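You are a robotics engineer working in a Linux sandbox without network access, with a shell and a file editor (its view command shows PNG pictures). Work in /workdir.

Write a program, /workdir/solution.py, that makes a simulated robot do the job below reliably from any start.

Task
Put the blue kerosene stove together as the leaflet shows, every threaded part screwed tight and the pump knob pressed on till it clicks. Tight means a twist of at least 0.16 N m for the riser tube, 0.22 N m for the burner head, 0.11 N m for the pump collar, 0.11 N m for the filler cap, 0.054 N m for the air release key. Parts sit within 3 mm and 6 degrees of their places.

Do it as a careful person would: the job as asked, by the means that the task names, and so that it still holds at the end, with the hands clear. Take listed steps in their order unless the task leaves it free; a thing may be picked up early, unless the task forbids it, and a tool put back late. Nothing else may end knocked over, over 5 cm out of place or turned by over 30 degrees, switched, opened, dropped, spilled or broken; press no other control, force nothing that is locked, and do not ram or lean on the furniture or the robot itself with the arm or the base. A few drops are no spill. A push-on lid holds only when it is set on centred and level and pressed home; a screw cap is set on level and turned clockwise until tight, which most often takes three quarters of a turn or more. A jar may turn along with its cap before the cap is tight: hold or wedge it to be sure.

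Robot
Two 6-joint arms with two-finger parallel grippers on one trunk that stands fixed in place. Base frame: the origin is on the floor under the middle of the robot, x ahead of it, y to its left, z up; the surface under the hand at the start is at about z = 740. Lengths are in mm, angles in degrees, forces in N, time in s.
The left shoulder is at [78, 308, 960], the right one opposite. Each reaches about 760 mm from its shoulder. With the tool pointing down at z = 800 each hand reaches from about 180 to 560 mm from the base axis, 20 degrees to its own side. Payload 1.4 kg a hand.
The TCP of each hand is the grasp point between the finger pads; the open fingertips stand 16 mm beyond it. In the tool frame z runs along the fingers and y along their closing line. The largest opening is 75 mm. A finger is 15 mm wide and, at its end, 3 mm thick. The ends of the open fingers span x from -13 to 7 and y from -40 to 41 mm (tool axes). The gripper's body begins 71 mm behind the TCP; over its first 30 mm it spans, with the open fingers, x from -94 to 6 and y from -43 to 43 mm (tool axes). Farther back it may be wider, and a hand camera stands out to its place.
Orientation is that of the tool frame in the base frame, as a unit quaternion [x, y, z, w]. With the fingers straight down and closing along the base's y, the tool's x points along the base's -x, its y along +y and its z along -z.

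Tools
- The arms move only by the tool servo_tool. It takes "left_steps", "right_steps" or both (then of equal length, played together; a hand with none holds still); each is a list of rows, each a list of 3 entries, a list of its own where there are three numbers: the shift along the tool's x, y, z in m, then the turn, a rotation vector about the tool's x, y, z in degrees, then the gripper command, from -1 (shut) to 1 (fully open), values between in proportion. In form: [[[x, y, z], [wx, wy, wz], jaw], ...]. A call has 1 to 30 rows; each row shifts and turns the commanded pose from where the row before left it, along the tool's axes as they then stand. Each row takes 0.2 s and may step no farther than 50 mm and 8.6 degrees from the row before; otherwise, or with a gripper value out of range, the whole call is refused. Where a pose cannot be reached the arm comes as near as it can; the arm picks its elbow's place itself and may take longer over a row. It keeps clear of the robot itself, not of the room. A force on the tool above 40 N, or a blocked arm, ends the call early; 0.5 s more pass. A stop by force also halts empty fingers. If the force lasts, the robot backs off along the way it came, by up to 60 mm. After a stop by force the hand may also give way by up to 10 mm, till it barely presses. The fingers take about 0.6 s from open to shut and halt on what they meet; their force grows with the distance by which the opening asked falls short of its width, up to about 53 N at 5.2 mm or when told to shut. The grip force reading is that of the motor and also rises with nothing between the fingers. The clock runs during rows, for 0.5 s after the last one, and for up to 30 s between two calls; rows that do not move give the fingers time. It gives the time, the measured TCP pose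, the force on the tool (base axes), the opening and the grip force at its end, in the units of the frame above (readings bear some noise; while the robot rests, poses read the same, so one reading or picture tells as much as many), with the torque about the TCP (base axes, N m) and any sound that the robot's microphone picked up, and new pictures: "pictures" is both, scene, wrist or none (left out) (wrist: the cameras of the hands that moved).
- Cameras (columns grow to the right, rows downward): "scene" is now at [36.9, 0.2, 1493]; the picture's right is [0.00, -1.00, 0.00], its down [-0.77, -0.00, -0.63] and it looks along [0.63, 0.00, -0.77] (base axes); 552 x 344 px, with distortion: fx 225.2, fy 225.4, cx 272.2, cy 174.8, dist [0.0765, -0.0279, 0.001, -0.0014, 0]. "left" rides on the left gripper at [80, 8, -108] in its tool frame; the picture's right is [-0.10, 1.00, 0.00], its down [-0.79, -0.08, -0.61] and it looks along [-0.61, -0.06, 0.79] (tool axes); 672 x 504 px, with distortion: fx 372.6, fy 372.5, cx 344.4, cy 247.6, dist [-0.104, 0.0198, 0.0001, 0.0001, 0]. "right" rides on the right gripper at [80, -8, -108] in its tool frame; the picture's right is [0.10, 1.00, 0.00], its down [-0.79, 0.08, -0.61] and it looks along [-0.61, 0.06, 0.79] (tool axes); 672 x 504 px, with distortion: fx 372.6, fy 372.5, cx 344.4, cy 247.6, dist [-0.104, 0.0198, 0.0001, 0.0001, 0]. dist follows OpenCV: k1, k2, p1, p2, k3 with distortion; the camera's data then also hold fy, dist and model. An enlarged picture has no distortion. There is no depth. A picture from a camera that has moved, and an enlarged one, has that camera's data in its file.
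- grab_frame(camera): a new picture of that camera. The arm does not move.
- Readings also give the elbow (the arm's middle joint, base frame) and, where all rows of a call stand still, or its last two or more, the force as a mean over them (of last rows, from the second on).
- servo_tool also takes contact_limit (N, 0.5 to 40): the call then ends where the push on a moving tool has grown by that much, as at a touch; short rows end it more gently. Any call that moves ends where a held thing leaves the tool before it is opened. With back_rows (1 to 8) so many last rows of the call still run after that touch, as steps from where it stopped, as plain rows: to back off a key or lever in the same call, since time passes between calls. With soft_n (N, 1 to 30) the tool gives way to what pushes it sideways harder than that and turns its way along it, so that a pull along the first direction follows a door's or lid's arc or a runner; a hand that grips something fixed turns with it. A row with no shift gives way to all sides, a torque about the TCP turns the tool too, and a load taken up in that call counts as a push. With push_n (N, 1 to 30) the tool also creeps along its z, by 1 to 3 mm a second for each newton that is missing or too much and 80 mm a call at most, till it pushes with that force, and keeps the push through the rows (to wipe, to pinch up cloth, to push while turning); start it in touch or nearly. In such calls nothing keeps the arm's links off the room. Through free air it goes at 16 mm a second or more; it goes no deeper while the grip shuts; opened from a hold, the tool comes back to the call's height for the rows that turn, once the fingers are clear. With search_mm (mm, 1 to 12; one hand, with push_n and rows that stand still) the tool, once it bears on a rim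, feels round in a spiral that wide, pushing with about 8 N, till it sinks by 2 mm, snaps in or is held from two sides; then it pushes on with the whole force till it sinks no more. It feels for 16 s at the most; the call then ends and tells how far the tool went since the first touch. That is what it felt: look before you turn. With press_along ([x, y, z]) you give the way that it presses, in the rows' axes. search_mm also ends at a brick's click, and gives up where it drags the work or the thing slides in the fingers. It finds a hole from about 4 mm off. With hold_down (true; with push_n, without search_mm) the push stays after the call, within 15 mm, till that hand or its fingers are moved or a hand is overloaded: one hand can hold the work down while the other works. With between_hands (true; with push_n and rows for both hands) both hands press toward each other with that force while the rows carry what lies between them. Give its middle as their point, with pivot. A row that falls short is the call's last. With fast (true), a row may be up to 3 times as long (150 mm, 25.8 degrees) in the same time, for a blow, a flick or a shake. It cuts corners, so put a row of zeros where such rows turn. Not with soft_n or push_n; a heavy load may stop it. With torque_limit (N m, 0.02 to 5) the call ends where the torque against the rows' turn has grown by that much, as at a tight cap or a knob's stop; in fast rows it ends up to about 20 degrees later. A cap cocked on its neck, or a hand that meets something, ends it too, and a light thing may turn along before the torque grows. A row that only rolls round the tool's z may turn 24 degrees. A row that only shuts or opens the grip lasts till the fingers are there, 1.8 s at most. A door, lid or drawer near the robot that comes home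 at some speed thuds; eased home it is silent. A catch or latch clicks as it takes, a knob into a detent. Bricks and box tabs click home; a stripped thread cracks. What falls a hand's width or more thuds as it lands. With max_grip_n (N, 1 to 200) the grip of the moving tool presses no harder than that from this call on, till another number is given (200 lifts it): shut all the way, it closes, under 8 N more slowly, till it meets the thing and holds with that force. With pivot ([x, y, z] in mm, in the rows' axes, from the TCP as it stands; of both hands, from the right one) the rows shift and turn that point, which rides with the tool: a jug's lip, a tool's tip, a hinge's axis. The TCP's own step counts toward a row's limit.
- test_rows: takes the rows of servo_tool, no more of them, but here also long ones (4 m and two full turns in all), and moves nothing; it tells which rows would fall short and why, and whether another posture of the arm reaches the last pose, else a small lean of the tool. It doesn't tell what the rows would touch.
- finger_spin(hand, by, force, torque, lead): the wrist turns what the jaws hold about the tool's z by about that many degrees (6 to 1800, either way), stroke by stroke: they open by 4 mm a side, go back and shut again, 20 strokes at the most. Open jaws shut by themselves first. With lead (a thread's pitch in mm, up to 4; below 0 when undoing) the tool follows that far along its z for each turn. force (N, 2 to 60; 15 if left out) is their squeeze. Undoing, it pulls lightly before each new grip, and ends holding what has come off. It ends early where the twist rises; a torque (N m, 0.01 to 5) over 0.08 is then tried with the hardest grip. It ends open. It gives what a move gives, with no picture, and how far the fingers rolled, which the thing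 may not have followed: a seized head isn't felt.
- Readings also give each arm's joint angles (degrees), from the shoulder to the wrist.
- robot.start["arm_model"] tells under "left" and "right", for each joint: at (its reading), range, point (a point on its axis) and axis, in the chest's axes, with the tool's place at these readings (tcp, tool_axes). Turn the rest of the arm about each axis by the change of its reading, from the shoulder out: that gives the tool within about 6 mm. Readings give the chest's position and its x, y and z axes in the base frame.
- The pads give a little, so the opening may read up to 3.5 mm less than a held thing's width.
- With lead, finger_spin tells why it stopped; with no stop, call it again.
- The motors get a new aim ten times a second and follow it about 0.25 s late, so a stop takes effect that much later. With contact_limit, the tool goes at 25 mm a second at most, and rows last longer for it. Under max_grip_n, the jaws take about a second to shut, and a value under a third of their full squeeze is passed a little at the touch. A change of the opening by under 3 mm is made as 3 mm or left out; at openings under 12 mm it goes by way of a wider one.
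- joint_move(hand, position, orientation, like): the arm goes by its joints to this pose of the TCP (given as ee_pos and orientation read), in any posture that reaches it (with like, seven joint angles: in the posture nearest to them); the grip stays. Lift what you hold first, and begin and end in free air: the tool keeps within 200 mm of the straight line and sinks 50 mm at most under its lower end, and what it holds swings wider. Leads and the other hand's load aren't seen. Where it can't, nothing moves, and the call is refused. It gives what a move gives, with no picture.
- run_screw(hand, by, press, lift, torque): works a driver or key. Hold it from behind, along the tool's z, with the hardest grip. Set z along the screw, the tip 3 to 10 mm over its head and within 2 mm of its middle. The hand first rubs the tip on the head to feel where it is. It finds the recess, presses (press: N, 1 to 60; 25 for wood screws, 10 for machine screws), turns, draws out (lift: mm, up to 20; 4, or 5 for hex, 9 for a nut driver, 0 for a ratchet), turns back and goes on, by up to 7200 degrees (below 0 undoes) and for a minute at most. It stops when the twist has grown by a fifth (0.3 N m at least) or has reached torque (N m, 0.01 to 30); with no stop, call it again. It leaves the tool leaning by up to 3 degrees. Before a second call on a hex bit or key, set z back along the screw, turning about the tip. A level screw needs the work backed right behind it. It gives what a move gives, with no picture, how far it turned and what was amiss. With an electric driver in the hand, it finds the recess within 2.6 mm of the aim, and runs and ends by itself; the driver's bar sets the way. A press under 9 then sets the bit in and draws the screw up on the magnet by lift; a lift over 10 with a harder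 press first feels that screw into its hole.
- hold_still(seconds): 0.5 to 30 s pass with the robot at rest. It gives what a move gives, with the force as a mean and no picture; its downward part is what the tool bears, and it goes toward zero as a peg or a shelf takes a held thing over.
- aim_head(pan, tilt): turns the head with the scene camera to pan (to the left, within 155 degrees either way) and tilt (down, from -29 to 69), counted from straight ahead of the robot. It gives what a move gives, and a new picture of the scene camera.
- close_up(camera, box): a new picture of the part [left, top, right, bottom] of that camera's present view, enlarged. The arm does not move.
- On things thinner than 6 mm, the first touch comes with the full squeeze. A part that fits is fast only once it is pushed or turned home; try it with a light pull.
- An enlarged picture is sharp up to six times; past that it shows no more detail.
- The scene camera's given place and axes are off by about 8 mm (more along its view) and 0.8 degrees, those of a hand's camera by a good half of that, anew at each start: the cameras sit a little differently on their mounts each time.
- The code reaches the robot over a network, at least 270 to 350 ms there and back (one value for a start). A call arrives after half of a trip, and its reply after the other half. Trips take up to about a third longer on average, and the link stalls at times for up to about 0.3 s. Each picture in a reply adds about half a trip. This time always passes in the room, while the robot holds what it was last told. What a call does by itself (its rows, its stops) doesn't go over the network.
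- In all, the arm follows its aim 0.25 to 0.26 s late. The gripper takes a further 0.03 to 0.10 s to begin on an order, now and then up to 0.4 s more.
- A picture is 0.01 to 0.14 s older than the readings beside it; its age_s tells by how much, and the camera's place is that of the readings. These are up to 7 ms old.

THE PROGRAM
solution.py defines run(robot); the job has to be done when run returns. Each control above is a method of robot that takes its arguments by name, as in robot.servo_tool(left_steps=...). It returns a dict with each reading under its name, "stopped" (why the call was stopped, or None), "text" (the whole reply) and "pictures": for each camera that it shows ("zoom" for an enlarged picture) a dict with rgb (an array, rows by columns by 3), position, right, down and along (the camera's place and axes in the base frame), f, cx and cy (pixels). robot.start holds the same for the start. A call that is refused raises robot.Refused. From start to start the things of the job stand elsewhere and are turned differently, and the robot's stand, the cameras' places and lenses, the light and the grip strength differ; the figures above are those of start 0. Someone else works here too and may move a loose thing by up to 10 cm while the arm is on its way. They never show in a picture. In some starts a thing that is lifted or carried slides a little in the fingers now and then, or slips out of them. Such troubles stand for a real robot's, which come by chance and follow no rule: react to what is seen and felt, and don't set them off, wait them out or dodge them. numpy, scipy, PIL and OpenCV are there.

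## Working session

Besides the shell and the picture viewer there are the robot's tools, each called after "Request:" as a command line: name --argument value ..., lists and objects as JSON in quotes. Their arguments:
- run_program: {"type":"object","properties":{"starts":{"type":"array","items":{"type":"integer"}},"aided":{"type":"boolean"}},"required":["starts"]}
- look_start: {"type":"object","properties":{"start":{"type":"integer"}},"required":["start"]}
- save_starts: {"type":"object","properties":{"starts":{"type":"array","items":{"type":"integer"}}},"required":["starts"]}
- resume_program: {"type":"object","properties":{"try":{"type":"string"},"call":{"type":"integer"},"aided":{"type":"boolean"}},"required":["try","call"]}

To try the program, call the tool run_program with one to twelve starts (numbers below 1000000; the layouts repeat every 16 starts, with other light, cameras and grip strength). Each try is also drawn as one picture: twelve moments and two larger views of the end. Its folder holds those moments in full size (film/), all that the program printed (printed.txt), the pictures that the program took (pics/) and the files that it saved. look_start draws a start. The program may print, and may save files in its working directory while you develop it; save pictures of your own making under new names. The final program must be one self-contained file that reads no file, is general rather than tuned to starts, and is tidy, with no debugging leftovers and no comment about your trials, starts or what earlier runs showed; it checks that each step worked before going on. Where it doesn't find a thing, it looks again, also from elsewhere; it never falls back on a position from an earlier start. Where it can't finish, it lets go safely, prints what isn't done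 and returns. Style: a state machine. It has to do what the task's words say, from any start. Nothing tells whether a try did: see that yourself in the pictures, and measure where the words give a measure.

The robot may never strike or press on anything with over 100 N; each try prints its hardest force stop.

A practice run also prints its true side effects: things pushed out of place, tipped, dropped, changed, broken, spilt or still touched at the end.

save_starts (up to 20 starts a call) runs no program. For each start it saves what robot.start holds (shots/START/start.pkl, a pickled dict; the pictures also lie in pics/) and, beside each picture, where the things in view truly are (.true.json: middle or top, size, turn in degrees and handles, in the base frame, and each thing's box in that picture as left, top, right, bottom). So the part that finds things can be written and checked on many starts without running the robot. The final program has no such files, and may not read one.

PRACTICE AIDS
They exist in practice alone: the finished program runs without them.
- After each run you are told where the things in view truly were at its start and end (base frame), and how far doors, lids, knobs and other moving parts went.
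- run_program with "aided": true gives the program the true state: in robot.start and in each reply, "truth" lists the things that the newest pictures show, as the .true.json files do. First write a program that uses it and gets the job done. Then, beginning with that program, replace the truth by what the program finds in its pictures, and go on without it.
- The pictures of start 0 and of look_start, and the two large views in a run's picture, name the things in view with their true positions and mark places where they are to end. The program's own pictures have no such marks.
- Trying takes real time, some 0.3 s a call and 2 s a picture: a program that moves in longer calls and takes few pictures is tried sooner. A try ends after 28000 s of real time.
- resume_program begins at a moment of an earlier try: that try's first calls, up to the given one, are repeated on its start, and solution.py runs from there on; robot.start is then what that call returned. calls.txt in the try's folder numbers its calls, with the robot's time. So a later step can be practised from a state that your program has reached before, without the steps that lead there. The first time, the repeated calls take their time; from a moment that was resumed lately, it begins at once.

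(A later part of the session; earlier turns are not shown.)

```bash
cd /workdir && cat src/h_hand.py src/e_arm.py
```

```text
from g_bench import *


# ---------------------------------------------------------------------------
# An arm with its gripper and camera
# ---------------------------------------------------------------------------

ARM_ERRORS = {'offsets': ([0] * 6, [1, 1, 1, 2.5, 2.5, 2.5]),
              'backlash': ([0.19, 0.02, 0.02, 0.1, 0.15, 0.08], [0.05] * 6),
              'droop': ([0] * 6, [0.01, 0.5, 0.5, 0.5, 0.5, 0.5]),
              'tool': ([0] * 6, [4, 4, 4, 1.5, 1.5, 1.5]),
              'base': ([0] * 6, [4, 4, 3, 0.4, 0.4, 0.7])}
CLEAR_SIGHT = unit(vec(-0.3, -0.02, 1))
OPEN = 75.0
PINCH = vec(-1, 0, 8)


class Hand(Drive):
    """Poses here are where the tool truly is, as far as the belief tells."""

    def __init__(self, robot, side, bench):
        self.bench, self.belief = bench, bench.belief
        super().__init__(robot, side)
        self.unknowns = self.belief.add(*(np.ravel(column) for column in zip(*ARM_ERRORS.values())))
        self.lens = View(robot.start['pictures'][side])
        self.mount = inverse(read_pose(robot.start, side)) @ self.lens.told
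        self.fingers = np.eye(4)
        self.parking = joints_for(self.base, pose((250, self.sign * 470, 985), tool_axes(self.sign * 40, 10)))

    @property
    def held(self):
        return next((thing for thing in self.bench.things if thing.carrier is self), None)

    def model(self, joints, play):
        """The pose of the camera's bracket at this posture, as a function of the unknowns."""
        middle = apply(tool_at(self.base, joints), vec(-44, 0, -100))
        levers = joint_twists(self.base, joints, middle)[0][:, 2] / 300

        def bracket(values):
            offsets, backlash, droop, slant, footing = values[self.unknowns].reshape(5, 6)
            frame = tool_at(self.base, joints + offsets - backlash * play + droop * levers)
            return nudged(frame @ nudged(np.eye(4), slant), footing, self.base)
        return bracket

    def tool_for(self, joints, play=0):
        return self.model(joints, play)(self.belief.values) @ self.fingers

    @property
    def frame(self):
        return self.tool_for(self.joints, self.play)

    def joints_for(self, tool, play=0):
        """The joint readings at which the tool truly has this pose, or comes nearest to it."""
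        joints = joints_for(self.base, tool, stretch=True)
        for _ in range(3):
            wanted = tool_at(self.base, joints) @ inverse(self.tool_for(joints, play)) @ tool
            joints = joints_for(self.base, wanted, stretch=True)
        return joints

    def reaches(self, tool, slack=0.0):
        return (joint_slack(joints_for(self.base, tool, stretch=True)) > -12
                and joint_slack(self.joints_for(tool)) > slack)

    def outline(self, width, kind=None, grip=None):
        """Points (x, y, z, radius) of the gripper and of what it holds, in the tool's frame."""
        points = hull_points(round(width))
        points = np.c_[points, np.zeros(len(points))]
        if kind:
            points = np.vstack([points, np.c_[apply(grip, kind.posts[:, :3]), kind.posts[:, 3]]])
        return points

    def gap(self, tool, outline, posts):
        """The least distance to the posts and the table; fingertips and held parts may come down to the table."""
        points = np.c_[apply(tool, outline[:, :3]), outline[:, 3]]
        allowance = np.where((outline[:, 2] > -20) | (outline[:, 3] > 0), 15, 0)
        return min(gap_between(points, posts), (points[:, 2] + allowance).min() - TABLE)

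    def line(self, goal, step=20.0, turning=6.0, start=None):
        start = self.frame if start is None else start
        twist = twist_between(start, goal)
        count = int(max(norm(twist[:3]) / step, norm(twist[3:]) / turning)) + 1
        return [self.joints_for(nudged(start, twist * part)) for part in np.arange(1, count + 1) / count]

    def raised(self, joints, height):
        """Joints with the tool lifted to height, tipped outward as far as the reach makes that necessary."""
        tool = tool_at(self.base, joints)
        tool[2, 3] = max(height, tool[2, 3])
        for tip in range(0, 50, 4):
            lifted = joints_for(self.base, nudged(tool, np.r_[0, 0, 0, tip * toward(joints[0] - 90)]))
            if joint_slack(lifted) > -1:
                return lifted
        return joints - vec(0, 12, 0, 0, 0, 0)

    def route(self, start, end, width):
        """A path of joints that keeps clear of the things on the table."""
        held = self.held
        outline = self.outline(self.width, held.kind, held.local) if held else self.outline(width)
        posts = self.bench.posts([held])
        ends = [self.tool_for(joints) for joints in (start, end)]
        gaps = [self.gap(tool, outline, posts) for tool in ends]
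        best, widest = None, -1e9
        for lift in (None, 0, 30, 60, 100, 150, 210):
            stops = [start, end]
            if lift is not None:
                height = max(tool[2, 3] for tool in ends) + lift
                stops[1:1] = [self.raised(joints, height) for joints in stops]
            path = [joints for pair in zip(stops, stops[1:]) for joints in self.between(*pair)]
            least = 1e9
            for joints in path:
                tool = self.tool_for(joints)
                wanted = min([28] + [gap + 0.25 * norm(tool[:3, 3] - near[:3, 3]) for gap, near in zip(gaps, ends)])
                least = min(least, self.gap(tool, outline, posts) - wanted + 1)
            if least > widest:
                best, widest = path, least
            if least >= 0:
                break
        DEV.say('tight route', round(widest)) if widest < 0 else None  # dev
        return best

    def between(self, start, end):
        """Joints on the way from start to end, a row apart."""
        tools = [tool_at(self.base, joints) for joints in np.linspace(start, end, 5)]
        steps = [twist_between(*pair) for pair in zip(tools, tools[1:])]
        count = 4 * max(max(norm(step[:3]) / 48, norm(step[3:]) / 13) for step in steps)
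        return list(np.linspace(start, end, int(count + 0.97) + 1)[1:])

    def travel(self, goal, jaw=None):
        """Go to a pose, or to joints, through free air."""
        end = self.joints_for(goal) if goal.ndim == 2 else goal
        path = self.route(self.joints, end, max(self.jaw, jaw or 0))
        self.follow(path + [end], jaw, fast=True)

    def go(self, goal, jaw=None, step=20.0):
        self.follow(self.line(goal, step), jaw)

    def park(self):
        if abs(self.joints - self.parking).max() > 8:
            self.travel(self.parking)

    def exact_joints(self, goal):
        """Joints for a pose near by, allowing for the play that the move there takes up."""
        change = self.joints_for(goal, self.play) - self.joints
        return self.joints_for(goal, np.clip(self.play + change / 0.15, -1, 1))

    def fine_joints(self, point, target):
        """Joints that bring a point of the tool to target by the shoulder and the wrist alone."""
        used = SHOULDER_ONLY + WRIST_ONLY > 0
        joints, play = self.joints.copy(), np.where(used, 1.0, self.play)
        for _ in range(3):
            shifts = joint_twists(self.base, joints, apply(tool_at(self.base, joints), point))[0]
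            joints[used] += np.degrees(np.linalg.solve(shifts[used].T, target - apply(self.tool_for(joints, play), point)))
        return joints

    def miss(self, goal, point):
        """How far a point that rides with the tool is from where the goal would have it."""
        return apply(goal, point) - apply(self.frame, point)

    def place_at(self, goal, point, tolerance, step=8.0):
        """Go straight to a pose near by, and correct till a point of the tool is within tolerance sideways."""
        self.follow(self.line(goal, step)[:-1] + [self.exact_joints(goal)])
        misses = [self.miss(goal, point)]  # dev
        for _ in range(4):
            miss = self.miss(goal, point)
            if norm(miss * (1, 1, 0.5)) < tolerance:
                break
            self.creep(self.exact_joints(goal))
            misses.append(self.miss(goal, point))  # dev
        DEV.say('place_at', misses)  # dev

    def shut(self, **options):
        self.send(self.rows([self.order] * 2, 0), **options)

    def let_go(self, jaw):
        """Open, with the motors' push taken off first."""
        self.send(self.rows([self.joints + self.sag]) + self.rows([self.order] * 2, min(jaw, OPEN)))

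    def seeing(self, point, distance, pitch, roll, lean=0.0):
        """A tool pose from which point shows clear of the fingers."""
        axes = tool_axes(heading(point - self.base), pitch) @ turn([lean, 0, 0]) @ turn([0, 0, roll])
        return pose(point - axes @ (self.mount[:3, 3] + distance * CLEAR_SIGHT), axes)

    def visit(self, point, distance, roll=0.0, lean=0.0, pitch=0):
        """Go where the camera shows point, as upright as the reach allows; False if there is no such place."""
        outline, posts = self.outline(OPEN), self.bench.posts()
        for pitch in range(pitch, 56, 5):
            tool = self.seeing(point, distance, pitch, roll, lean)
            if self.reaches(tool, 2) and self.gap(tool, outline, posts) > 35:
                self.travel(tool, OPEN)
                return True
        return False

    def look(self, at=None, magnify=1.0):
        bracket = self.model(self.joints, self.play)
        self.lens.frame = bracket(self.belief.values) @ self.mount
        if at is None:
            view = View(self.robot.grab_frame(camera=self.side)['pictures'][self.side])
        else:
            view = zoomed(self.robot, self.side, self.lens, at, magnify)
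        view.place, view.unknowns = lambda values: bracket(values) @ self.mount, self.unknowns
        view.frame, view.tool = self.lens.frame, self.frame
        view.gripper = [(gripper_shapes(self.width), view.tool)]
        DEV.view(view, self.bench, self)  # dev
        return view

    def find_fingers(self, view):
        """Measure where the fingers stand before the camera."""
        others = [(gripper_shapes(self.width)[4:], view.tool)] + self.bench.bodies()
        fit = fit_body([view], finger_shapes(self.width), view.tool, [5, 5, 5, 0.01, 0.01, 0.01], 12, TABLE, others)
        DEV.say(self.side, 'fingers', (inverse(view.tool) @ fit.frame)[:3, 3], round(fit.support, 2))  # dev
        if fit.support > 0.6:
            self.fingers = self.fingers @ inverse(view.tool) @ fit.frame
            view.gripper = [(gripper_shapes(self.width), fit.frame)]
        return fit.support > 0.6

    def inspect(self, views, expected):
        """Measure how the held part lies in the fingers; if not about as expected, it may have slid."""
        part, view = self.held, views[0]
        axes = block_diag(view.tool[:3, :3], view.tool[:3, :3])
        others = view.gripper + self.bench.bodies([part])
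        swing = 2 if part.kind.reach > 45 else 0.7
        narrow, wide = ((2, 0.7, 2, 0.6, swing, 1.5), 6), ((5, 1, 5, 1, 7, 2), 14)
        best = None
        for slide, (spread, reach) in ((0, narrow), (0, wide), (4, narrow), (-4, narrow), (8, narrow), (-8, narrow)):
            fit = fit_body(views, part.kind.shapes, view.tool @ shifted(expected, (slide, 0, 0)),
                           axes @ np.diag(np.square(spread)) @ axes.T, reach, TABLE, others, apply(view.tool, PINCH))
            DEV.say('in hand', twist_between(expected, inverse(view.tool) @ fit.frame), round(fit.support, 2), fit.count)  # dev
            best = fit if best is None or fit.support > best.support + 0.07 else best
            if best.support > 0.88:
                break
        if best.support > 0.45:
            part.local = inverse(view.tool) @ best.frame
        return best.support > 0.45
from d_chain import *

SIDES = {'left': 1, 'right': -1}
STIFFNESS = vec(80, 80, 80, 10, 10, 10) * 1000 * math.pi / 180
USUAL_FRICTION = vec(0.4, 1.5, 1.3, 1.1, 1.05, 0.8)
TREMBLE = vec(0.5, 1.7, -1.3, 1.1, 1.0, 0.8)
TRAILING = vec(0, 0, 0, 0.4, 0.4, 0.4)
SHOULDER_ONLY, WRIST_ONLY = vec(0, 1, 0, 0, 0, 0), vec(0, 0, 0, 1, 1, 0)


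def read_pose(reply, side):
    return pose(reply[side + '_ee_pos'], Rotation.from_quat(reply[side + '_orientation']).as_matrix())


class Drive:
    """Moves the joints of one arm along given paths, leading each joint by the friction that it has shown."""

    def __init__(self, robot, side):
        self.robot, self.side, self.sign = robot, side, SIDES[side]
        model = robot.start['arm_model'][side]
        self.base = vec(*model['point'][0][:2], model['point'][1][2]) + robot.start['chest position']
        self.joints, self.sounds = None, ''
        self.play = np.zeros(6)
        self.read(robot.start)
        self.halt()
        self.sag, self.friction = vec(0, 0, -0.5, 0.3, 0, 0), USUAL_FRICTION.copy()
        self.jaw, self.adrift = 75.0, False

    def read(self, reply):
        self.reply = reply
        self.sounds += reply.get('heard') or ''
        angles = np.array(reply[self.side + '_joint angles'])[[0, 1, 3, 4, 5, 6]] - vec(0, 0, 0, 0, 90, 0)
        angles *= vec(-self.sign, 1, 1, 1, self.sign, -self.sign)
        tool = tool_at(self.base, angles)
        shifts, axes = joint_twists(self.base, angles, tool[:3, 3])
        slopes = np.vstack([np.radians(shifts.T) * 0.5, axes.T * 0.8, np.eye(6)])
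        gap = twist_between(tool, read_pose(reply, self.side)) * vec(0.5, 0.5, 0.5, 0.8, 0.8, 0.8)
        joints = angles + np.linalg.lstsq(slopes, np.r_[gap, np.zeros(6)], rcond=None)[0]
        if self.joints is not None:
            self.play = np.clip(self.play + (joints - self.joints) / 0.15, -1, 1)
        self.joints = joints
        self.width = reply[self.side + '_grip_width']

    def load_for(self, joints, force, torque=(0, 0, 0)):
        """By how much the motors must lead for the tool to give this force (N) and torque (N m)."""
        shifts, axes = joint_twists(self.base, joints, tool_at(self.base, joints)[:3, 3])
        return (shifts @ force + axes @ torque * 1000) / STIFFNESS

    def force_for(self, shift):
        """The force that would move the free tool by shift."""
        shifts, _ = joint_twists(self.base, self.joints, tool_at(self.base, self.joints)[:3, 3])
        return np.linalg.solve(np.radians(shifts.T / STIFFNESS) @ shifts, shift)

    def orders(self, path, start=None):
        """Motor orders that take the joints along path; each joint is led by its friction, the way it has to go."""
        at = before = self.joints if start is None else start
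        orders = []
        for index, joints in enumerate(path):
            moving = abs(joints - at) > 0.04
            self.way = np.where(moving, np.sign(joints - at), self.way)
            pace = (joints - before) * TRAILING * (index < len(path) - 1)
            orders.append(joints + self.sag + self.way * self.friction + pace)
            at, before = np.where(moving, joints, at), joints
        return orders

    def rows(self, orders, jaw=None, counts=None, fast=False):
        rows = []
        self.jaw = self.jaw if jaw is None else jaw
        orders = np.clip(orders, LOWEST - 3.5, HIGHEST + 3.5)
        for order, count in zip(orders, self.row_counts(orders, fast) if counts is None else counts):
            for part in np.linspace(self.order, order, count + 1)[1:]:
                aim = tool_at(self.base, part)
                step = twist_between(np.eye(4), inverse(self.aim) @ aim)
                rows.append([(step[:3] / 1000).tolist(), step[3:].tolist(), float(np.clip(self.jaw / 37.5 - 1, -1, 1))])
                self.aim = aim
            self.order = order
        return rows

    def row_counts(self, orders, fast=False):
        aims = [self.aim] + [tool_at(self.base, order) for order in orders]
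        steps = [twist_between(*pair) / (3 if fast else 1) for pair in zip(aims, aims[1:])]
        return [int(max(norm(step[:3]) / 45, norm(step[3:]) / 8)) + 1 for step in steps]

    def send(self, rows, **options):
        return play_rows({self: rows}, **options)

    def jump(self, joints):
        """Go to joints by the robot's own planning, which also sets the commanded pose anew."""
        tool = tool_at(self.base, joints)
        self.read(self.robot.joint_move(hand=self.side, position=tool[:3, 3].tolist(),
                                        orientation=Rotation.from_matrix(tool[:3, :3]).as_quat().tolist(),
                                        like=list(self.reply[self.side + '_joint angles'])))
        self.order, self.aim, self.way, self.adrift = joints, tool, np.zeros(6), False

    def anchor(self):
        """Get the commanded pose in hand again, after the robot has changed it by itself."""
        try:
            self.jump(np.clip(self.joints + self.sag, LOWEST - 3.5, HIGHEST + 3.5))
        except self.robot.Refused as refusal:
            DEV.say('anchor refused', str(refusal)[:150])  # dev
            self.adrift = True

    def halt(self):
        self.order, self.aim, self.way = self.joints, tool_at(self.base, self.joints), np.zeros(6)

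    def follow(self, path, jaw=None, fast=False):
        """Go along a path through free air, and learn from where the joints come to rest."""
        start = self.joints
        before = ([start] + path)[-2]
        easing = [0.25 * before + 0.75 * path[-1]] if abs(path[-1] - before).max() > 1.5 else []
        orders = self.orders(path[:-1] + easing + path[-1:])
        if self.send(self.rows(orders + orders[-1:], jaw, fast=fast), fast=fast):
            miss = np.clip(path[-1] - self.joints, -1.5, 1.5) * (abs(self.joints - start) > 0.5)
            self.sag += 0.4 * miss
            self.friction = np.clip(self.friction + 0.3 * miss * self.way, 0.4 * USUAL_FRICTION, 1.6 * USUAL_FRICTION)

    def press(self, path, force, fast=False):
        """Go along a path on which the tool may meet something, and end pressing down with force."""
        orders = self.orders(path + path[-1:])
        shares = np.ones(len(orders)) if fast else ramp(np.arange(len(orders)), len(orders) - 3, len(orders) - 1)
        load = self.load_for(path[-1], -force * UP)
        return self.send(self.rows([order + share * load for order, share in zip(orders, shares)], fast=fast), fast=fast)

    def point_wrist(self, joints):
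        """Move the shoulder, then bring the wrist up to its angles from below; the other joints rest."""
        rest = self.joints + self.sag
        move = (joints - self.joints) * SHOULDER_ONLY
        ahead, lead = (joints - self.joints) * WRIST_ONLY, self.friction * WRIST_ONLY
        lifted = rest + move + np.sign(move) * self.friction
        back = np.minimum(ahead, 0) - 0.5 * WRIST_ONLY - lead
        orders = [lifted + self.way * lead] * bool(move.any())
        orders += [lifted + wrist for wrist in (back, back, ahead + lead - 0.3 * WRIST_ONLY, ahead + lead, ahead + lead)]
        self.send(self.rows(orders + [rest + move + ahead + 0.4 * lead]))
        self.sag += 0.8 * np.clip(joints - self.joints, -0.6, 0.6) * WRIST_ONLY
        self.way = 0.4 * WRIST_ONLY

    def land(self, joints, force):
        """Lower the shoulder alone to its angle, and on till the tool would press with force."""
        start = self.order + (self.joints + self.sag + 0.8 * self.friction - self.order) * SHOULDER_ONLY
        end = self.order + (joints + self.sag + self.friction - self.order) * SHOULDER_ONLY
        self.send(self.rows([start, (start + end) / 2, end, end + self.load_for(joints, -force * UP)]))
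        self.way[1] = 1

    def stir(self, force):
        """Urge the tool sideways with this force in all directions in turn, keeping its downward push."""
        middle = self.order - self.way * self.friction * WRIST_ONLY
        loads = [self.load_for(self.joints, force * toward(angle)) for angle in range(0, 540, 60)]
        orders = [middle + load + np.tanh(load / (0.3 * force)) * self.friction * WRIST_ONLY for load in loads]
        self.send(self.rows(orders + [middle]))
        self.way *= 1 - WRIST_ONLY

    def urge(self, rest, force, wag):
        """From the motor orders rest, push the tool sideways with force, wagging it to and fro with wag."""
        loads = [self.load_for(self.joints, force + side * wag) for side in (1, -1, 1, -1, 0)]
        self.send(self.rows([rest + load + np.tanh(load / 0.3) * self.friction * WRIST_ONLY for load in loads]))

    def creep(self, joints):
        """Make up for the little by which the joints have missed."""
        miss, lead = joints - self.joints, self.order - self.joints - self.sag
        onward = np.sign(miss) * lead > 0.6 * self.friction
        order = np.where(onward, self.order + miss, joints + self.sag + 0.9 * np.sign(miss) * self.friction)
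        order = np.where(abs(miss) > 0.1, order, self.order)
        self.way = np.where(abs(miss) > 0.1, np.sign(miss), self.way)
        self.send(self.rows([order, order]))

    def settle(self, joints):
        """Come to rest at joints with a fading tremble, which takes the joints through their friction."""
        swings = np.linspace(3.5, 1, 10) * (-1) ** np.arange(10) * np.r_[0.5, np.ones(8), 0.5]
        orders = [joints + self.sag + swing * TREMBLE for swing in np.r_[swings, 0]]
        self.send(self.rows(orders, fast=True), fast=True)
        self.way = np.zeros(6)
        self.sag += 0.7 * np.clip(joints - self.joints, -1, 1)


def play_rows(rows_of, **options):
    """Play the rows of one arm or of both together; False if a stop has ended them."""
    robot, count = next(iter(rows_of)).robot, max(len(rows) for rows in rows_of.values())
    for first in range(0, count, 30):
        reply = robot.servo_tool(**{arm.side + '_steps': rows[first:first + 30] for arm, rows in rows_of.items()},
                                 **options)
        cut_short = reply['stopped'] or next((key for key in reply if 'out of reach' in key), None)
        for arm in rows_of:
            arm.read(reply)
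            if cut_short:
                arm.halt()
            if cut_short or arm.adrift and first + 30 >= count:
                arm.anchor()
        if cut_short:
            return False
    return True
```

```bash
cd /workdir && cat xp2.py lg.sh devtap.py devlog.py build.py
```

```text
import traceback, devlog
PLAN={ # start: (groups, trial kinds, wreck kinds)
 304:('B','',''),308:('B','cup',''),314:('B','riser',''),
 306:('LF','leg',''),312:('LF','',''),317:('LP','leg',''),
 311:('FP','','filler key'),319:('FP','key','key'),305:('FP','filler','collar'),
 307:('PF','plunger','collar'),309:('PF','',''),313:('PL','plunger',''),
 0:('BLFP','','key'),4:('P','',''),3:('F','','key')}
SUB=dict(B=SEATS[:5],L=SEATS[5:9],F=SEATS[9:11],P=SEATS[11:])
tried=set()
def trials(f):
    if f.name in tried or not any(w in f.name for w in PLAN[DEV.start][1].split()): return
    tried.add(f.name)
    for along,across in ((0,1.4),(0,-1.4),(-1.5,0)):
        DEV.say('RESULT',f.name,along,across,f.try_entry(f.seat.entry,along*f.way+across*np.cross(UP,f.way),f.tip))
def wreck(f):
    hand=f.hand
    if not f.seat.torque or not any(w in f.name for w in PLAN[DEV.start][2].split()): return
    if f.seat.kind is KEY:
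        t=DEV.truth(KEY.name,NECK[:2]); hand.let_go(40)
        at=wrap(yaw_of(f.goal)-yaw_of(f.bench.tank.frame)-t[4]-f.sweep[0]-80,180)+f.sweep[0]+80 if t!='-' else 0
        hand.follow([hand.joints_for(f.tool(f.offset[2],a)) for a in np.linspace(f.sweep[-1],at,10)[1:]],fast=True)
    hand.shut(max_grip_n=200); r0=hand.joints[5]; T=.1
    for n in range(16):
        o=hand.order.copy(); o[5]=hand.joints[5]+hand.sag[5]+hand.friction[5]+T/.1745+.3
        hand.send(hand.rows([o,o])); tw=(hand.order-hand.joints-hand.sag-hand.friction)[5]*.1745
        DEV.say(f' WRECK {tw:.2f} rolled {hand.joints[5]-r0:.1f} w {hand.width}',DEV.truth(f.name,f.seat.local[:2,3])[2:],DEV.truth('tank')[2:3])
        if tw>1.2 or 'crack' in hand.sounds: break
        T=max(tw,0)*1.25+.1
def accept(f,v):
    t=DEV.truth(f.name,f.seat.local[:2,3])
    ok=t!='-' and norm(t[1]-f.seat.local[:2,3])<2 and t[2]<f.seat.local[2,3]+f.seat.entry-1.2
    DEV.say(' truly in',ok); return ok and f.seat.kind not in (RISER,HEAD) or 'mock' in os.getcwd()
def run(robot):
    global MOST_SETBACKS,SEARCH_PATTERN
    devlog.Log.limit=900 if 'mock' not in os.getcwd() else 2400; robot=DEV.begin(robot); job=Job(robot); DEV.hooks.update(trials=trials,wreck=wreck,accept=accept)
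    MOST_SETBACKS=2; SEARCH_PATTERN=SEARCH_PATTERN[:7]; groups=[SUB[g] for g in PLAN[DEV.start][0]]
    job.seats=[s for g in groups for s in g]
    for _ in range(4):
        try:
            try: job.run()
            except Exception: DEV.say(traceback.format_exc())
            job.finish()
        except devlog.Cut: DEV.say('CUT'); break
        except Exception: DEV.say(traceback.format_exc())
        if not job.seats or job.stage not in (job.fetch,job.check): break
        bad=next(g for g in groups if job.seat in g); DEV.say('SKIP',job.seat.kind.name)
        job.seats=[s for s in job.seats if s not in bad]; job.setbacks=0; job.stage=job.fetch
import os
#!/bin/bash
# lg.sh RUN_startN [exclude-regex]
cut -c1-220 /workdir/runs/$1/dev.txt | grep -v "${2:-refresh\|sight \|drag\|in hand\|place_at\|turn }" | sed 's/ c[0-9]* / /; s/((T /(T/;  s/ hand out of reach, approached as far as the arm can//; s/REPLY servo_tool//; s/ \.00/ 0/g; s/-\.00/0/g; s/\.0 / /g'
"development taps; every use in src ends with '# dev'"
import os, numpy as np
np.set_printoptions(precision=1,suppress=True,linewidth=200)
def fmt(a):
    if isinstance(a,np.ndarray): return '['+' '.join(fmt(x) for x in a)+']'
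    if isinstance(a,(float,np.floating)): return (f'{a:.2f}' if abs(a)<1 else f'{a:.1f}').replace('0.','.',1 if abs(a)<1 else 0)
    if isinstance(a,(list,tuple)): return '('+' '.join(fmt(x) for x in a)+')'
    return str(a)
class Dev:
    robot=None; f=None; start=0
    def begin(s,robot):
        from devlog import Log
        s.robot=Log(robot); s.robot.say=s.say; s.f=open('dev.txt','w'); s.start=int(os.getcwd().split('start')[-1].split('_')[0]); return s.robot
    def say(s,*a):
        if s.f: s.f.write(f"{s.robot.last.get('time_s',0):.0f}s c{s.robot.calls} p{s.robot._n} "+' '.join(fmt(x) for x in a)+'\n'); s.f.flush()
        else: print(*(fmt(x) for x in a))
    hooks={}
    def hook(s,name,*a):
        if name in s.hooks: s.hooks[name](*a)
    def option(s,name,f,v): return s.hooks[name](f,v) if name in s.hooks else v
    def view(s,v,bench,hand=None):
        if s.robot: s.robot.note('view',frame=v.frame,tool=hand and v.tool,width=hand and hand.width,side=hand and hand.side,things=[(t.kind.name,t.frame) for t in bench.things])
    def truth(s,name,near=None):
        "true (x, y, foot z, top z, yaw, tilt) in the true tank's frame"
        T={}
        for t in s.robot.last.get('truth',()): T.setdefault(t['name'],[]).append(t)
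        s.tank=T.get('stove tank',[getattr(s,'tank',None)])[0]
        L=T.get({'leg':'stove leg','tank':'stove tank'}.get(name,name))
        if not L or not s.tank: return '-'
        a=np.radians(s.tank['yaw']); R=np.array([[np.cos(a),np.sin(a)],[-np.sin(a),np.cos(a)]])
        if name=='tank': return 'T',np.array(s.tank['centre'][:2])-68.3*R[0],s.tank['yaw'],s.tank['tilt']
        L=[('T',R@(np.array(t['centre'][:2])-s.tank['centre'][:2])+[68.3,0],t['foot_top_z'][0]-740,t['foot_top_z'][1]-740,(t['yaw']-s.tank['yaw']+180)%360-180,t['tilt']) for t in L]
        return L if near is None else min(L,key=lambda t:np.linalg.norm(t[1]-near))
DEV=Dev()
import pickle, os, cv2, time
import re
KNOWN=re.compile(r'(text|time_s|(left|right)(_ee_pos|_orientation|_wrist_|_grip_|_joint angles|_elbow|_mean force| joints allow)|chest |head pan|truth|arm_model|pictures|real|taken|stops so far|[0-9.]+ times;)')
class Cut(BaseException): pass
class Log:
    say=None; limit=1200
    """wraps robot; appends (name,args,reply without rgb) to log.pkl; own copies of the pictures in p/"""
    def __init__(s,robot):
        s._r=robot; s.start=robot.start; s.Refused=robot.Refused; s._f=open('log.pkl','ab'); s._n=0; s.calls=0; s.last=dict(robot.start)
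        os.makedirs('p',exist_ok=True); s._rec('start',{},robot.start)
    def _rec(s,name,k,r):
        d={a:b for a,b in r.items() if a!='pictures'}; d['pictures']={}
        for c,p in (r.get('pictures') or {}).items():
            s._n+=1; p['n']=s._n
            p['file']=os.path.abspath(f'p/{s._n:03d}_{k.get("camera",c)[0]}{"z" if c=="zoom" else ""}.png')
            cv2.imwrite(p['file'],p['rgb'][:,:,::-1],[cv2.IMWRITE_PNG_COMPRESSION,1])
            d['pictures'][c]={a:b for a,b in p.items() if a!='rgb'}
        d['call']=s.calls
        pickle.dump((name,k,d),s._f); s._f.flush()
    def note(s,tag,**k):
        pickle.dump(('note:'+tag,k,{'call':s.calls}),s._f); s._f.flush()
    def __getattr__(s,name):
        f=getattr(s._r,name)
        def g(**k):
            s.calls+=1
            if s.last.get('time_s',0)>s.limit or s.calls>1500: raise Cut()
            t=time.time(); r=f(**k); r['real']=time.time()-t; s._rec(name,k,r); s.last.update({a:b for a,b in r.items() if a in('time_s','truth')})
            odd={a:b for a,b in r.items() if not KNOWN.match(a) and b is not None}
            if odd and s.say: s.say('REPLY',name,odd)
            return r
        return g
def rundir(run):
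    import glob
    return glob.glob(f'/workdir/runs/{int(run):03d}_*')[0]
def load(run):
    import glob, json
    d=rundir(run); out=[]
    with open(d+'/log.pkl','rb') as f:
        while True:
            try: e=pickle.load(f)
            except EOFError: break
            for c,p in e[2].get('pictures',{}).items():
                if 'file' not in p:
                    for j in glob.glob(f'{d}/pics/*_{c}.json'):
                        m=json.load(open(j))
                        if m['position']==list(p['position']) and m['cx']==p['cx'] and m['cy']==p['cy']: p['file']=j[:-4]+'png'
            out.append(e)
    return out
def rgb(p):
    if 'rgb' not in p: p['rgb']=cv2.imread(p['file'])[:,:,::-1].copy()
    return p
"python3 build.py [final] : src/*.py -> solution.py"
import sys,glob,re
final='final' in sys.argv
out=[] if final else ["import sys; sys.path.insert(0,'/workdir')\n"]
for f in sorted(glob.glob('/workdir/src/*.py')):
    L=[l for l in open(f) if not re.match(r'from [a-z]_\w+ import \*',l) and not(final and l.rstrip().endswith('# dev'))]
    out.append(''.join(L).strip('\n')+'\n\n\n')
if len(sys.argv)>1 and not final: out.append(open(sys.argv[1]).read())
s=re.sub(r'\n{4,}','\n\n\n',''.join(out)).rstrip()+'\n'
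s=re.sub(r'\n\n\n(    def |    @)',r'\n\n\1',s)
open('/workdir/solution.py','w').write(s); compile(s,'solution.py','exec'); print(s.count('\n'),'lines')
```

```bash
cd /workdir && cat src/c_models.py | sed -n 1,179p
```

```text
from b_vision import *


def finger_shapes(width):
    shapes = []
    for side in (1, -1):
        rings = [rectangle(x, sorted(side * (width / 2 + y) for y in across), z)
                 for z, x, across in ((15.5, (-7, 5.6), (0, 2.8)), (-2.7, (-21.6, 3.4), (0.1, 6.6)),
                                      (-45, (-58.8, 6.2), (2.5, 20.3)))]
        shapes += [Loft(rings[1], rings[0], GREY), Loft(rings[2], rings[1], GREY)]
    return shapes


def gripper_shapes(width):
    bases = [Loft(rectangle((-94, 7), sorted((side * (width / 2 + 2), side * (width / 2 + 28))), -62),
                  rectangle((-59, 7), sorted((side * (width / 2 + 2), side * (width / 2 + 21))), -45), GREY)
             for side in (1, -1)]
    return finger_shapes(width) + bases + [block((-94, 8), (-width / 2 - 30, width / 2 + 30), (-110, -58), GREY)]


def hole(radius, at):
    return Lathe([(radius, 0), (radius, 0.02), (0, 0.02)], HOLE, at, rims=[1])


DRUM = vec(164.3, 0, 0)
NECK = vec(164.3, -30.2, 118.0)
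BARREL = vec(164.3, 30.2, 122.0)
SOCKETS = [flat_pose(77.6 * toward(angle) + UP * 43.2, angle) for angle in (60, 180, 300)]


def tank_shapes():
    corner = math.degrees(math.acos((94 - 66.3) / DRUM[0]))
    outline = [94 * toward(a) for a in np.linspace(corner, 360 - corner, 50)]
    outline += [DRUM + 66.3 * toward(a) for a in np.linspace(-corner, corner, 34)]
    pipe = [3.95 * toward(a) for a in np.arange(22.5, 360, 45)]
    shapes = [prism(outline, 7, 9.4, BLUE, uprights=False),
              Lathe([(59.8, 9.4), (59.8, 103.4), (61.7, 103.4), (61.7, 104), (0, 104)], BLUE, DRUM, rims=[3]),
              Lathe([(13.6, 9.4), (13.6, 30.7), (2.8, 30.7), (2.8, 39), (0, 39)], BRASS, rims=[0, 1]),
              prism(pipe, 12.6, 105, BRASS, pose((0, 0, 20.6), turn([0, 90, 0]))),
              Lathe([(10.25, -14), (10.25, 0), (0, 0)], BRASS, NECK),
              hole(7.5, NECK),
              Lathe([(11.05, -18), (11.05, 0), (0, 0)], BRASS, BARREL),
              hole(7.6, BARREL)]
    for socket in SOCKETS:
        shapes += [block((-8.37, 8.37), (-7.39, 7.39), (-33.8, 0), BLUE, socket),
                   block((-4.84, 4.84), (-3.84, 3.84), (0, 0.02), HOLE, socket)]
    return shapes


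def hexagon(across, z):
    return [across / math.sqrt(3) * toward(angle) + UP * z for angle in range(30, 390, 60)]


def holds(point, width, yaws=range(0, 360, 15)):
    return [(flat_pose(point, yaw), width) for yaw in yaws]


class Kind:
    """A sort of part; period is the turn after which it looks the same.

    Its holds (frame, width) are places where the fingers can close on it, along the frame's y.
    Its posts (x, y, z, radius) are upright cylinders that stand for it in checks of clearance.
    """

    def __init__(self, name, shapes, radius, height, holds=(), period=0, posts=None, middle=None):
        self.name, self.shapes, self.radius, self.height = name, shapes, radius, height
        self.holds, self.period = holds, period
        self.posts = np.array(posts or [(0, 0, 0, radius), (0, 0, height, radius)], float)
        self.material = shapes[0].material
        self.middle = UP * height / 2 if middle is None else vec(*middle)
        self.reach = max(norm(shape.middle - self.middle) + shape.reach for shape in shapes)


RISER = Kind('riser tube', [
    Lathe([(13.15, 0), (13.15, 5.8), (9, 10), (9, 18.8)], BRASS, rims=[0, 1]),
    Loft(hexagon(25.4, 18.8), hexagon(25.4, 37), BRASS), Loft(hexagon(25.4, 37), hexagon(20.8, 39.1), BRASS, False),
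    Lathe([(10, 39.1), (10, 45), (3.85, 45), (3.85, 56.2), (3, 57), (0, 57)], BRASS, rims=[1, 2, 4])],
    14.7, 57, holds(26 * UP, 25.4, range(30, 390, 60)), 60, [(0, 0, 0, 14), (0, 0, 45, 14), (0, 0, 57, 4)])
CUP = Kind('priming cup', [
    Lathe([(4.4, 0), (20, 0), (25, 7.3), (25, 12.8), (23, 12.8), (20.7, 2.6), (4.4, 2.6), (4.4, 0)], BRASS,
          rims=range(7))], 25, 13, holds(10.5 * UP, 50))
HEAD = Kind('burner head', [
    Lathe([(12, 0), (12, 20), (24.1, 24.6), (25.1, 33.6), (25.1, 40.4), (21.4, 40.4), (21.4, 33.8), (6, 33.8),
           (6, 44.9), (4.5, 45.9), (0, 45.9)], BRASS, rims=[2, 3, 4, 5, 7, 9])], 25.1, 46, holds(35 * UP, 50.2),
    posts=[(0, 0, 0, 25), (0, 0, 40.3, 25), (0, 0, 46, 6)])
INNER_CAP = Kind('inner burner cap', [
    Lathe([(10.8, 15.6), (9.3, 18), (0, 18)], STEEL, rims=[0]), Lathe([(10.8, 0), (10.8, 15.6)], MIRROR, rims=[0])],
    10.7, 18, holds(14 * UP, 21.4))
OUTER_CAP = Kind('outer burner cap', [
    Lathe([(20.5, 1.3), (20.7, 25.4), (20.1, 26.8), (0, 26.8)], BLACK, rims=[0, 2])], 20.7, 28, holds(19 * UP, 41.4))
LEG = Kind('leg', [
    block((-4.9, 4.9), (-3.8, 3.8), (0, 154.5), BLACK), block((-31.6, -4.9), (-3.8, 3.8), (135, 144), BLACK)],
    6, 154.5, holds(135 * UP, 7.6, (0, 180)) + holds((-13.35, 0, 139.5), 36.5, (90, 270)), 360,
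    [(0, 0, z, 6) for z in range(0, 150, 14)] + [(0, 0, 154.5, 6)] + [(x, 0, 144, 5.5) for x in (-10, -19, -28)])
RING = Kind('pot ring', [Lathe([(42.5, 0), (70, 0), (70, 4), (42.5, 4), (42.5, 0)], BLACK)]
            + [block((44, 68), (-3.5, 3.5), (4, 20), BLACK, flat_pose((0, 0, 0), angle)) for angle in range(0, 360, 90)],
            70, 20, [hold for a in range(0, 360, 90) for hold in holds(56 * toward(a) + 14 * UP, 24, (a - 90, a + 90))],
            90, [(*56 * toward(a)[:2], 4 if a % 90 else 20, 14) for a in range(0, 360, 10)])
FILLER_CAP = Kind('filler cap', [
    Lathe([(16.5, 0), (16.5, 16.8), (3, 16.8), (3, 23.3), (2, 24), (0, 24)], BRASS, rims=[0, 1, 4])],
    16.5, 24, holds(10.5 * UP, 33), posts=[(0, 0, 0, 16.5), (0, 0, 17, 16.5), (0, 0, 24, 3)])
KEY = Kind('air release key', [
    Lathe([(7.4, 0), (7.4, 9.5), (0, 9.5)], BRASS), block((-11.6, 11.6), (-2.1, 2.1), (10.3, 22), BRASS)],
    12, 22, holds(19 * UP, 4.2, (0, 180)), 180)
PLUNGER = Kind('pump plunger', [
    Lathe([(2.5, 14.7), (2.5, 100), (0, 100)], MIRROR, rims=[1]),
    Lathe([(7.65, 0.5), (7.65, 14.7), (0, 14.7)], DARK_WOOD)], 7.65, 100, holds(86 * UP, 5.4),
    posts=[(0, 0, 0, 7.65), (0, 0, 14.7, 7.65)] + [(0, 0, z, 3) for z in range(20, 101, 10)])
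COLLAR = Kind('pump collar', [
    Lathe([(16, 0), (16, 14.5), (15.6, 15), (0, 15)], BRASS, rims=[0, 1]), hole(3.65, (0, 0, 15))],
    16, 15, holds(10.5 * UP, 32))
KNOB = Kind('pump knob', [
    Lathe([(5.1, 0), (12.9, 7.7), (12.9, 20), (11.3, 22), (0, 22)], RED, rims=[0, 1, 2, 3])],
    12.9, 22, holds(14 * UP, 25.8))
RACK = Kind('rack', [
    block((-100, 100), (-29.7, 54.5), (0, 8.1), DARK_WOOD), block((-100, 100), (-15.8, 16), (8.1, 37.3), DARK_WOOD),
    hole(7.75, (75, 0, 37.3))], 110, 37.3, period=360,
    posts=[(x, 0, 37.3, 20) for x in range(-88, 89, 22)] + [(x, y, 8.1, 26) for x in range(-80, 81, 32) for y in (-8, 33)])
RACK_LEGS = [flat_pose((x, 0, 9), -90) for x in (25, -25, -75)]
RACK_PLUNGER = pose((75, 0, 10))
TANK = Kind('tank', tank_shapes(), 165, 122, period=360, middle=(70, 0, 40), posts=[
    (0, 0, 9.4, 94), (82, 0, 9.4, 80), (*DRUM[:2], 9.4, 66.3), (*DRUM[:2], 104, 61.7), (*NECK, 10.3), (*BARREL, 11),
    (0, 0, 30.7, 13.6), (0, 0, 39, 4)] + [(*socket[:3, 3], 10) for socket in SOCKETS]
    + [(x, 0, 24.6, 6) for x in range(20, 105, 10)])


def loaded_rack(legs):
    shapes = RACK.shapes + [shape.moved(frame) for frame in legs for shape in LEG.shapes]
    return Kind('rack', shapes, 110, 100 if legs else 37, period=360)


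class Thing:
    """A part and where it is thought to be: on the table, or at local in what carries it."""

    def __init__(self, kind, local, carrier=None):
        self.kind, self.local, self.carrier = kind, local, carrier

    @property
    def frame(self):
        return self.local if self.carrier is None else self.carrier.frame @ self.local

    @property
    def place(self):
        return self.frame[:3, 3]

    @property
    def posts(self):
        frame = self.frame
        posts = np.c_[apply(frame, self.kind.posts[:, :3]), self.kind.posts[:, 3]]
        posts[:, 2] += posts[:, 3] * math.sin(math.radians(lean_of(frame)))
        return posts

    def set(self, frame, carrier=None):
        self.local, self.carrier = frame if carrier is None else inverse(carrier.frame) @ frame, carrier


@lru_cache(maxsize=None)
def hull_points(width):
    """Points on the outside of the gripper and its camera, about 10 mm apart where they may come near things."""
    points = []
    for z in np.r_[15.5, 8, np.arange(-2.7, -57, -9)]:
        back = np.interp(-z, [-15.5, 2.7, 45, 57], [-7, -21.6, -58.8, -75])
        outer = np.interp(-z, [-15.5, 2.7, 45, 57], [2.8, 6.6, 20.3, 26])
        for x in np.linspace(back, 5.6, int((5.6 - back) / 10) + 2):
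            points += [(x, side * (width / 2 + y), z) for side in (1, -1) for y in (0, outer)]
    across = max(width / 2 + 29, 46)
    points += [(x, y, -60) for x in np.linspace(-94, 7, 8) for y in np.linspace(-across, across, 9)]
    points += [(x, y, z) for x in (-94, -44, 7) for y in (-44, 0, 44) for z in (-85, -110, -140, -175)]
    points += [(x, y, z) for x in (40, 62, 80, 98) for y in (-24, 0, 24) for z in (-90, -125)]
    return np.array(points)


def gap_between(points, posts):
    """The least distance from points (x, y, z, radius) to posts; below zero where they overlap."""
    if not len(posts):
        return 1e3
    side = np.hypot(points[:, None, 0] - posts[:, 0], points[:, None, 1] - posts[:, 1]) - posts[:, 3] - points[:, 3:]
    over = points[:, None, 2] - posts[:, 2]
    return float((np.hypot(np.maximum(side, 0), np.maximum(over, 0)) + np.minimum(np.maximum(side, over), 0)).min())
```

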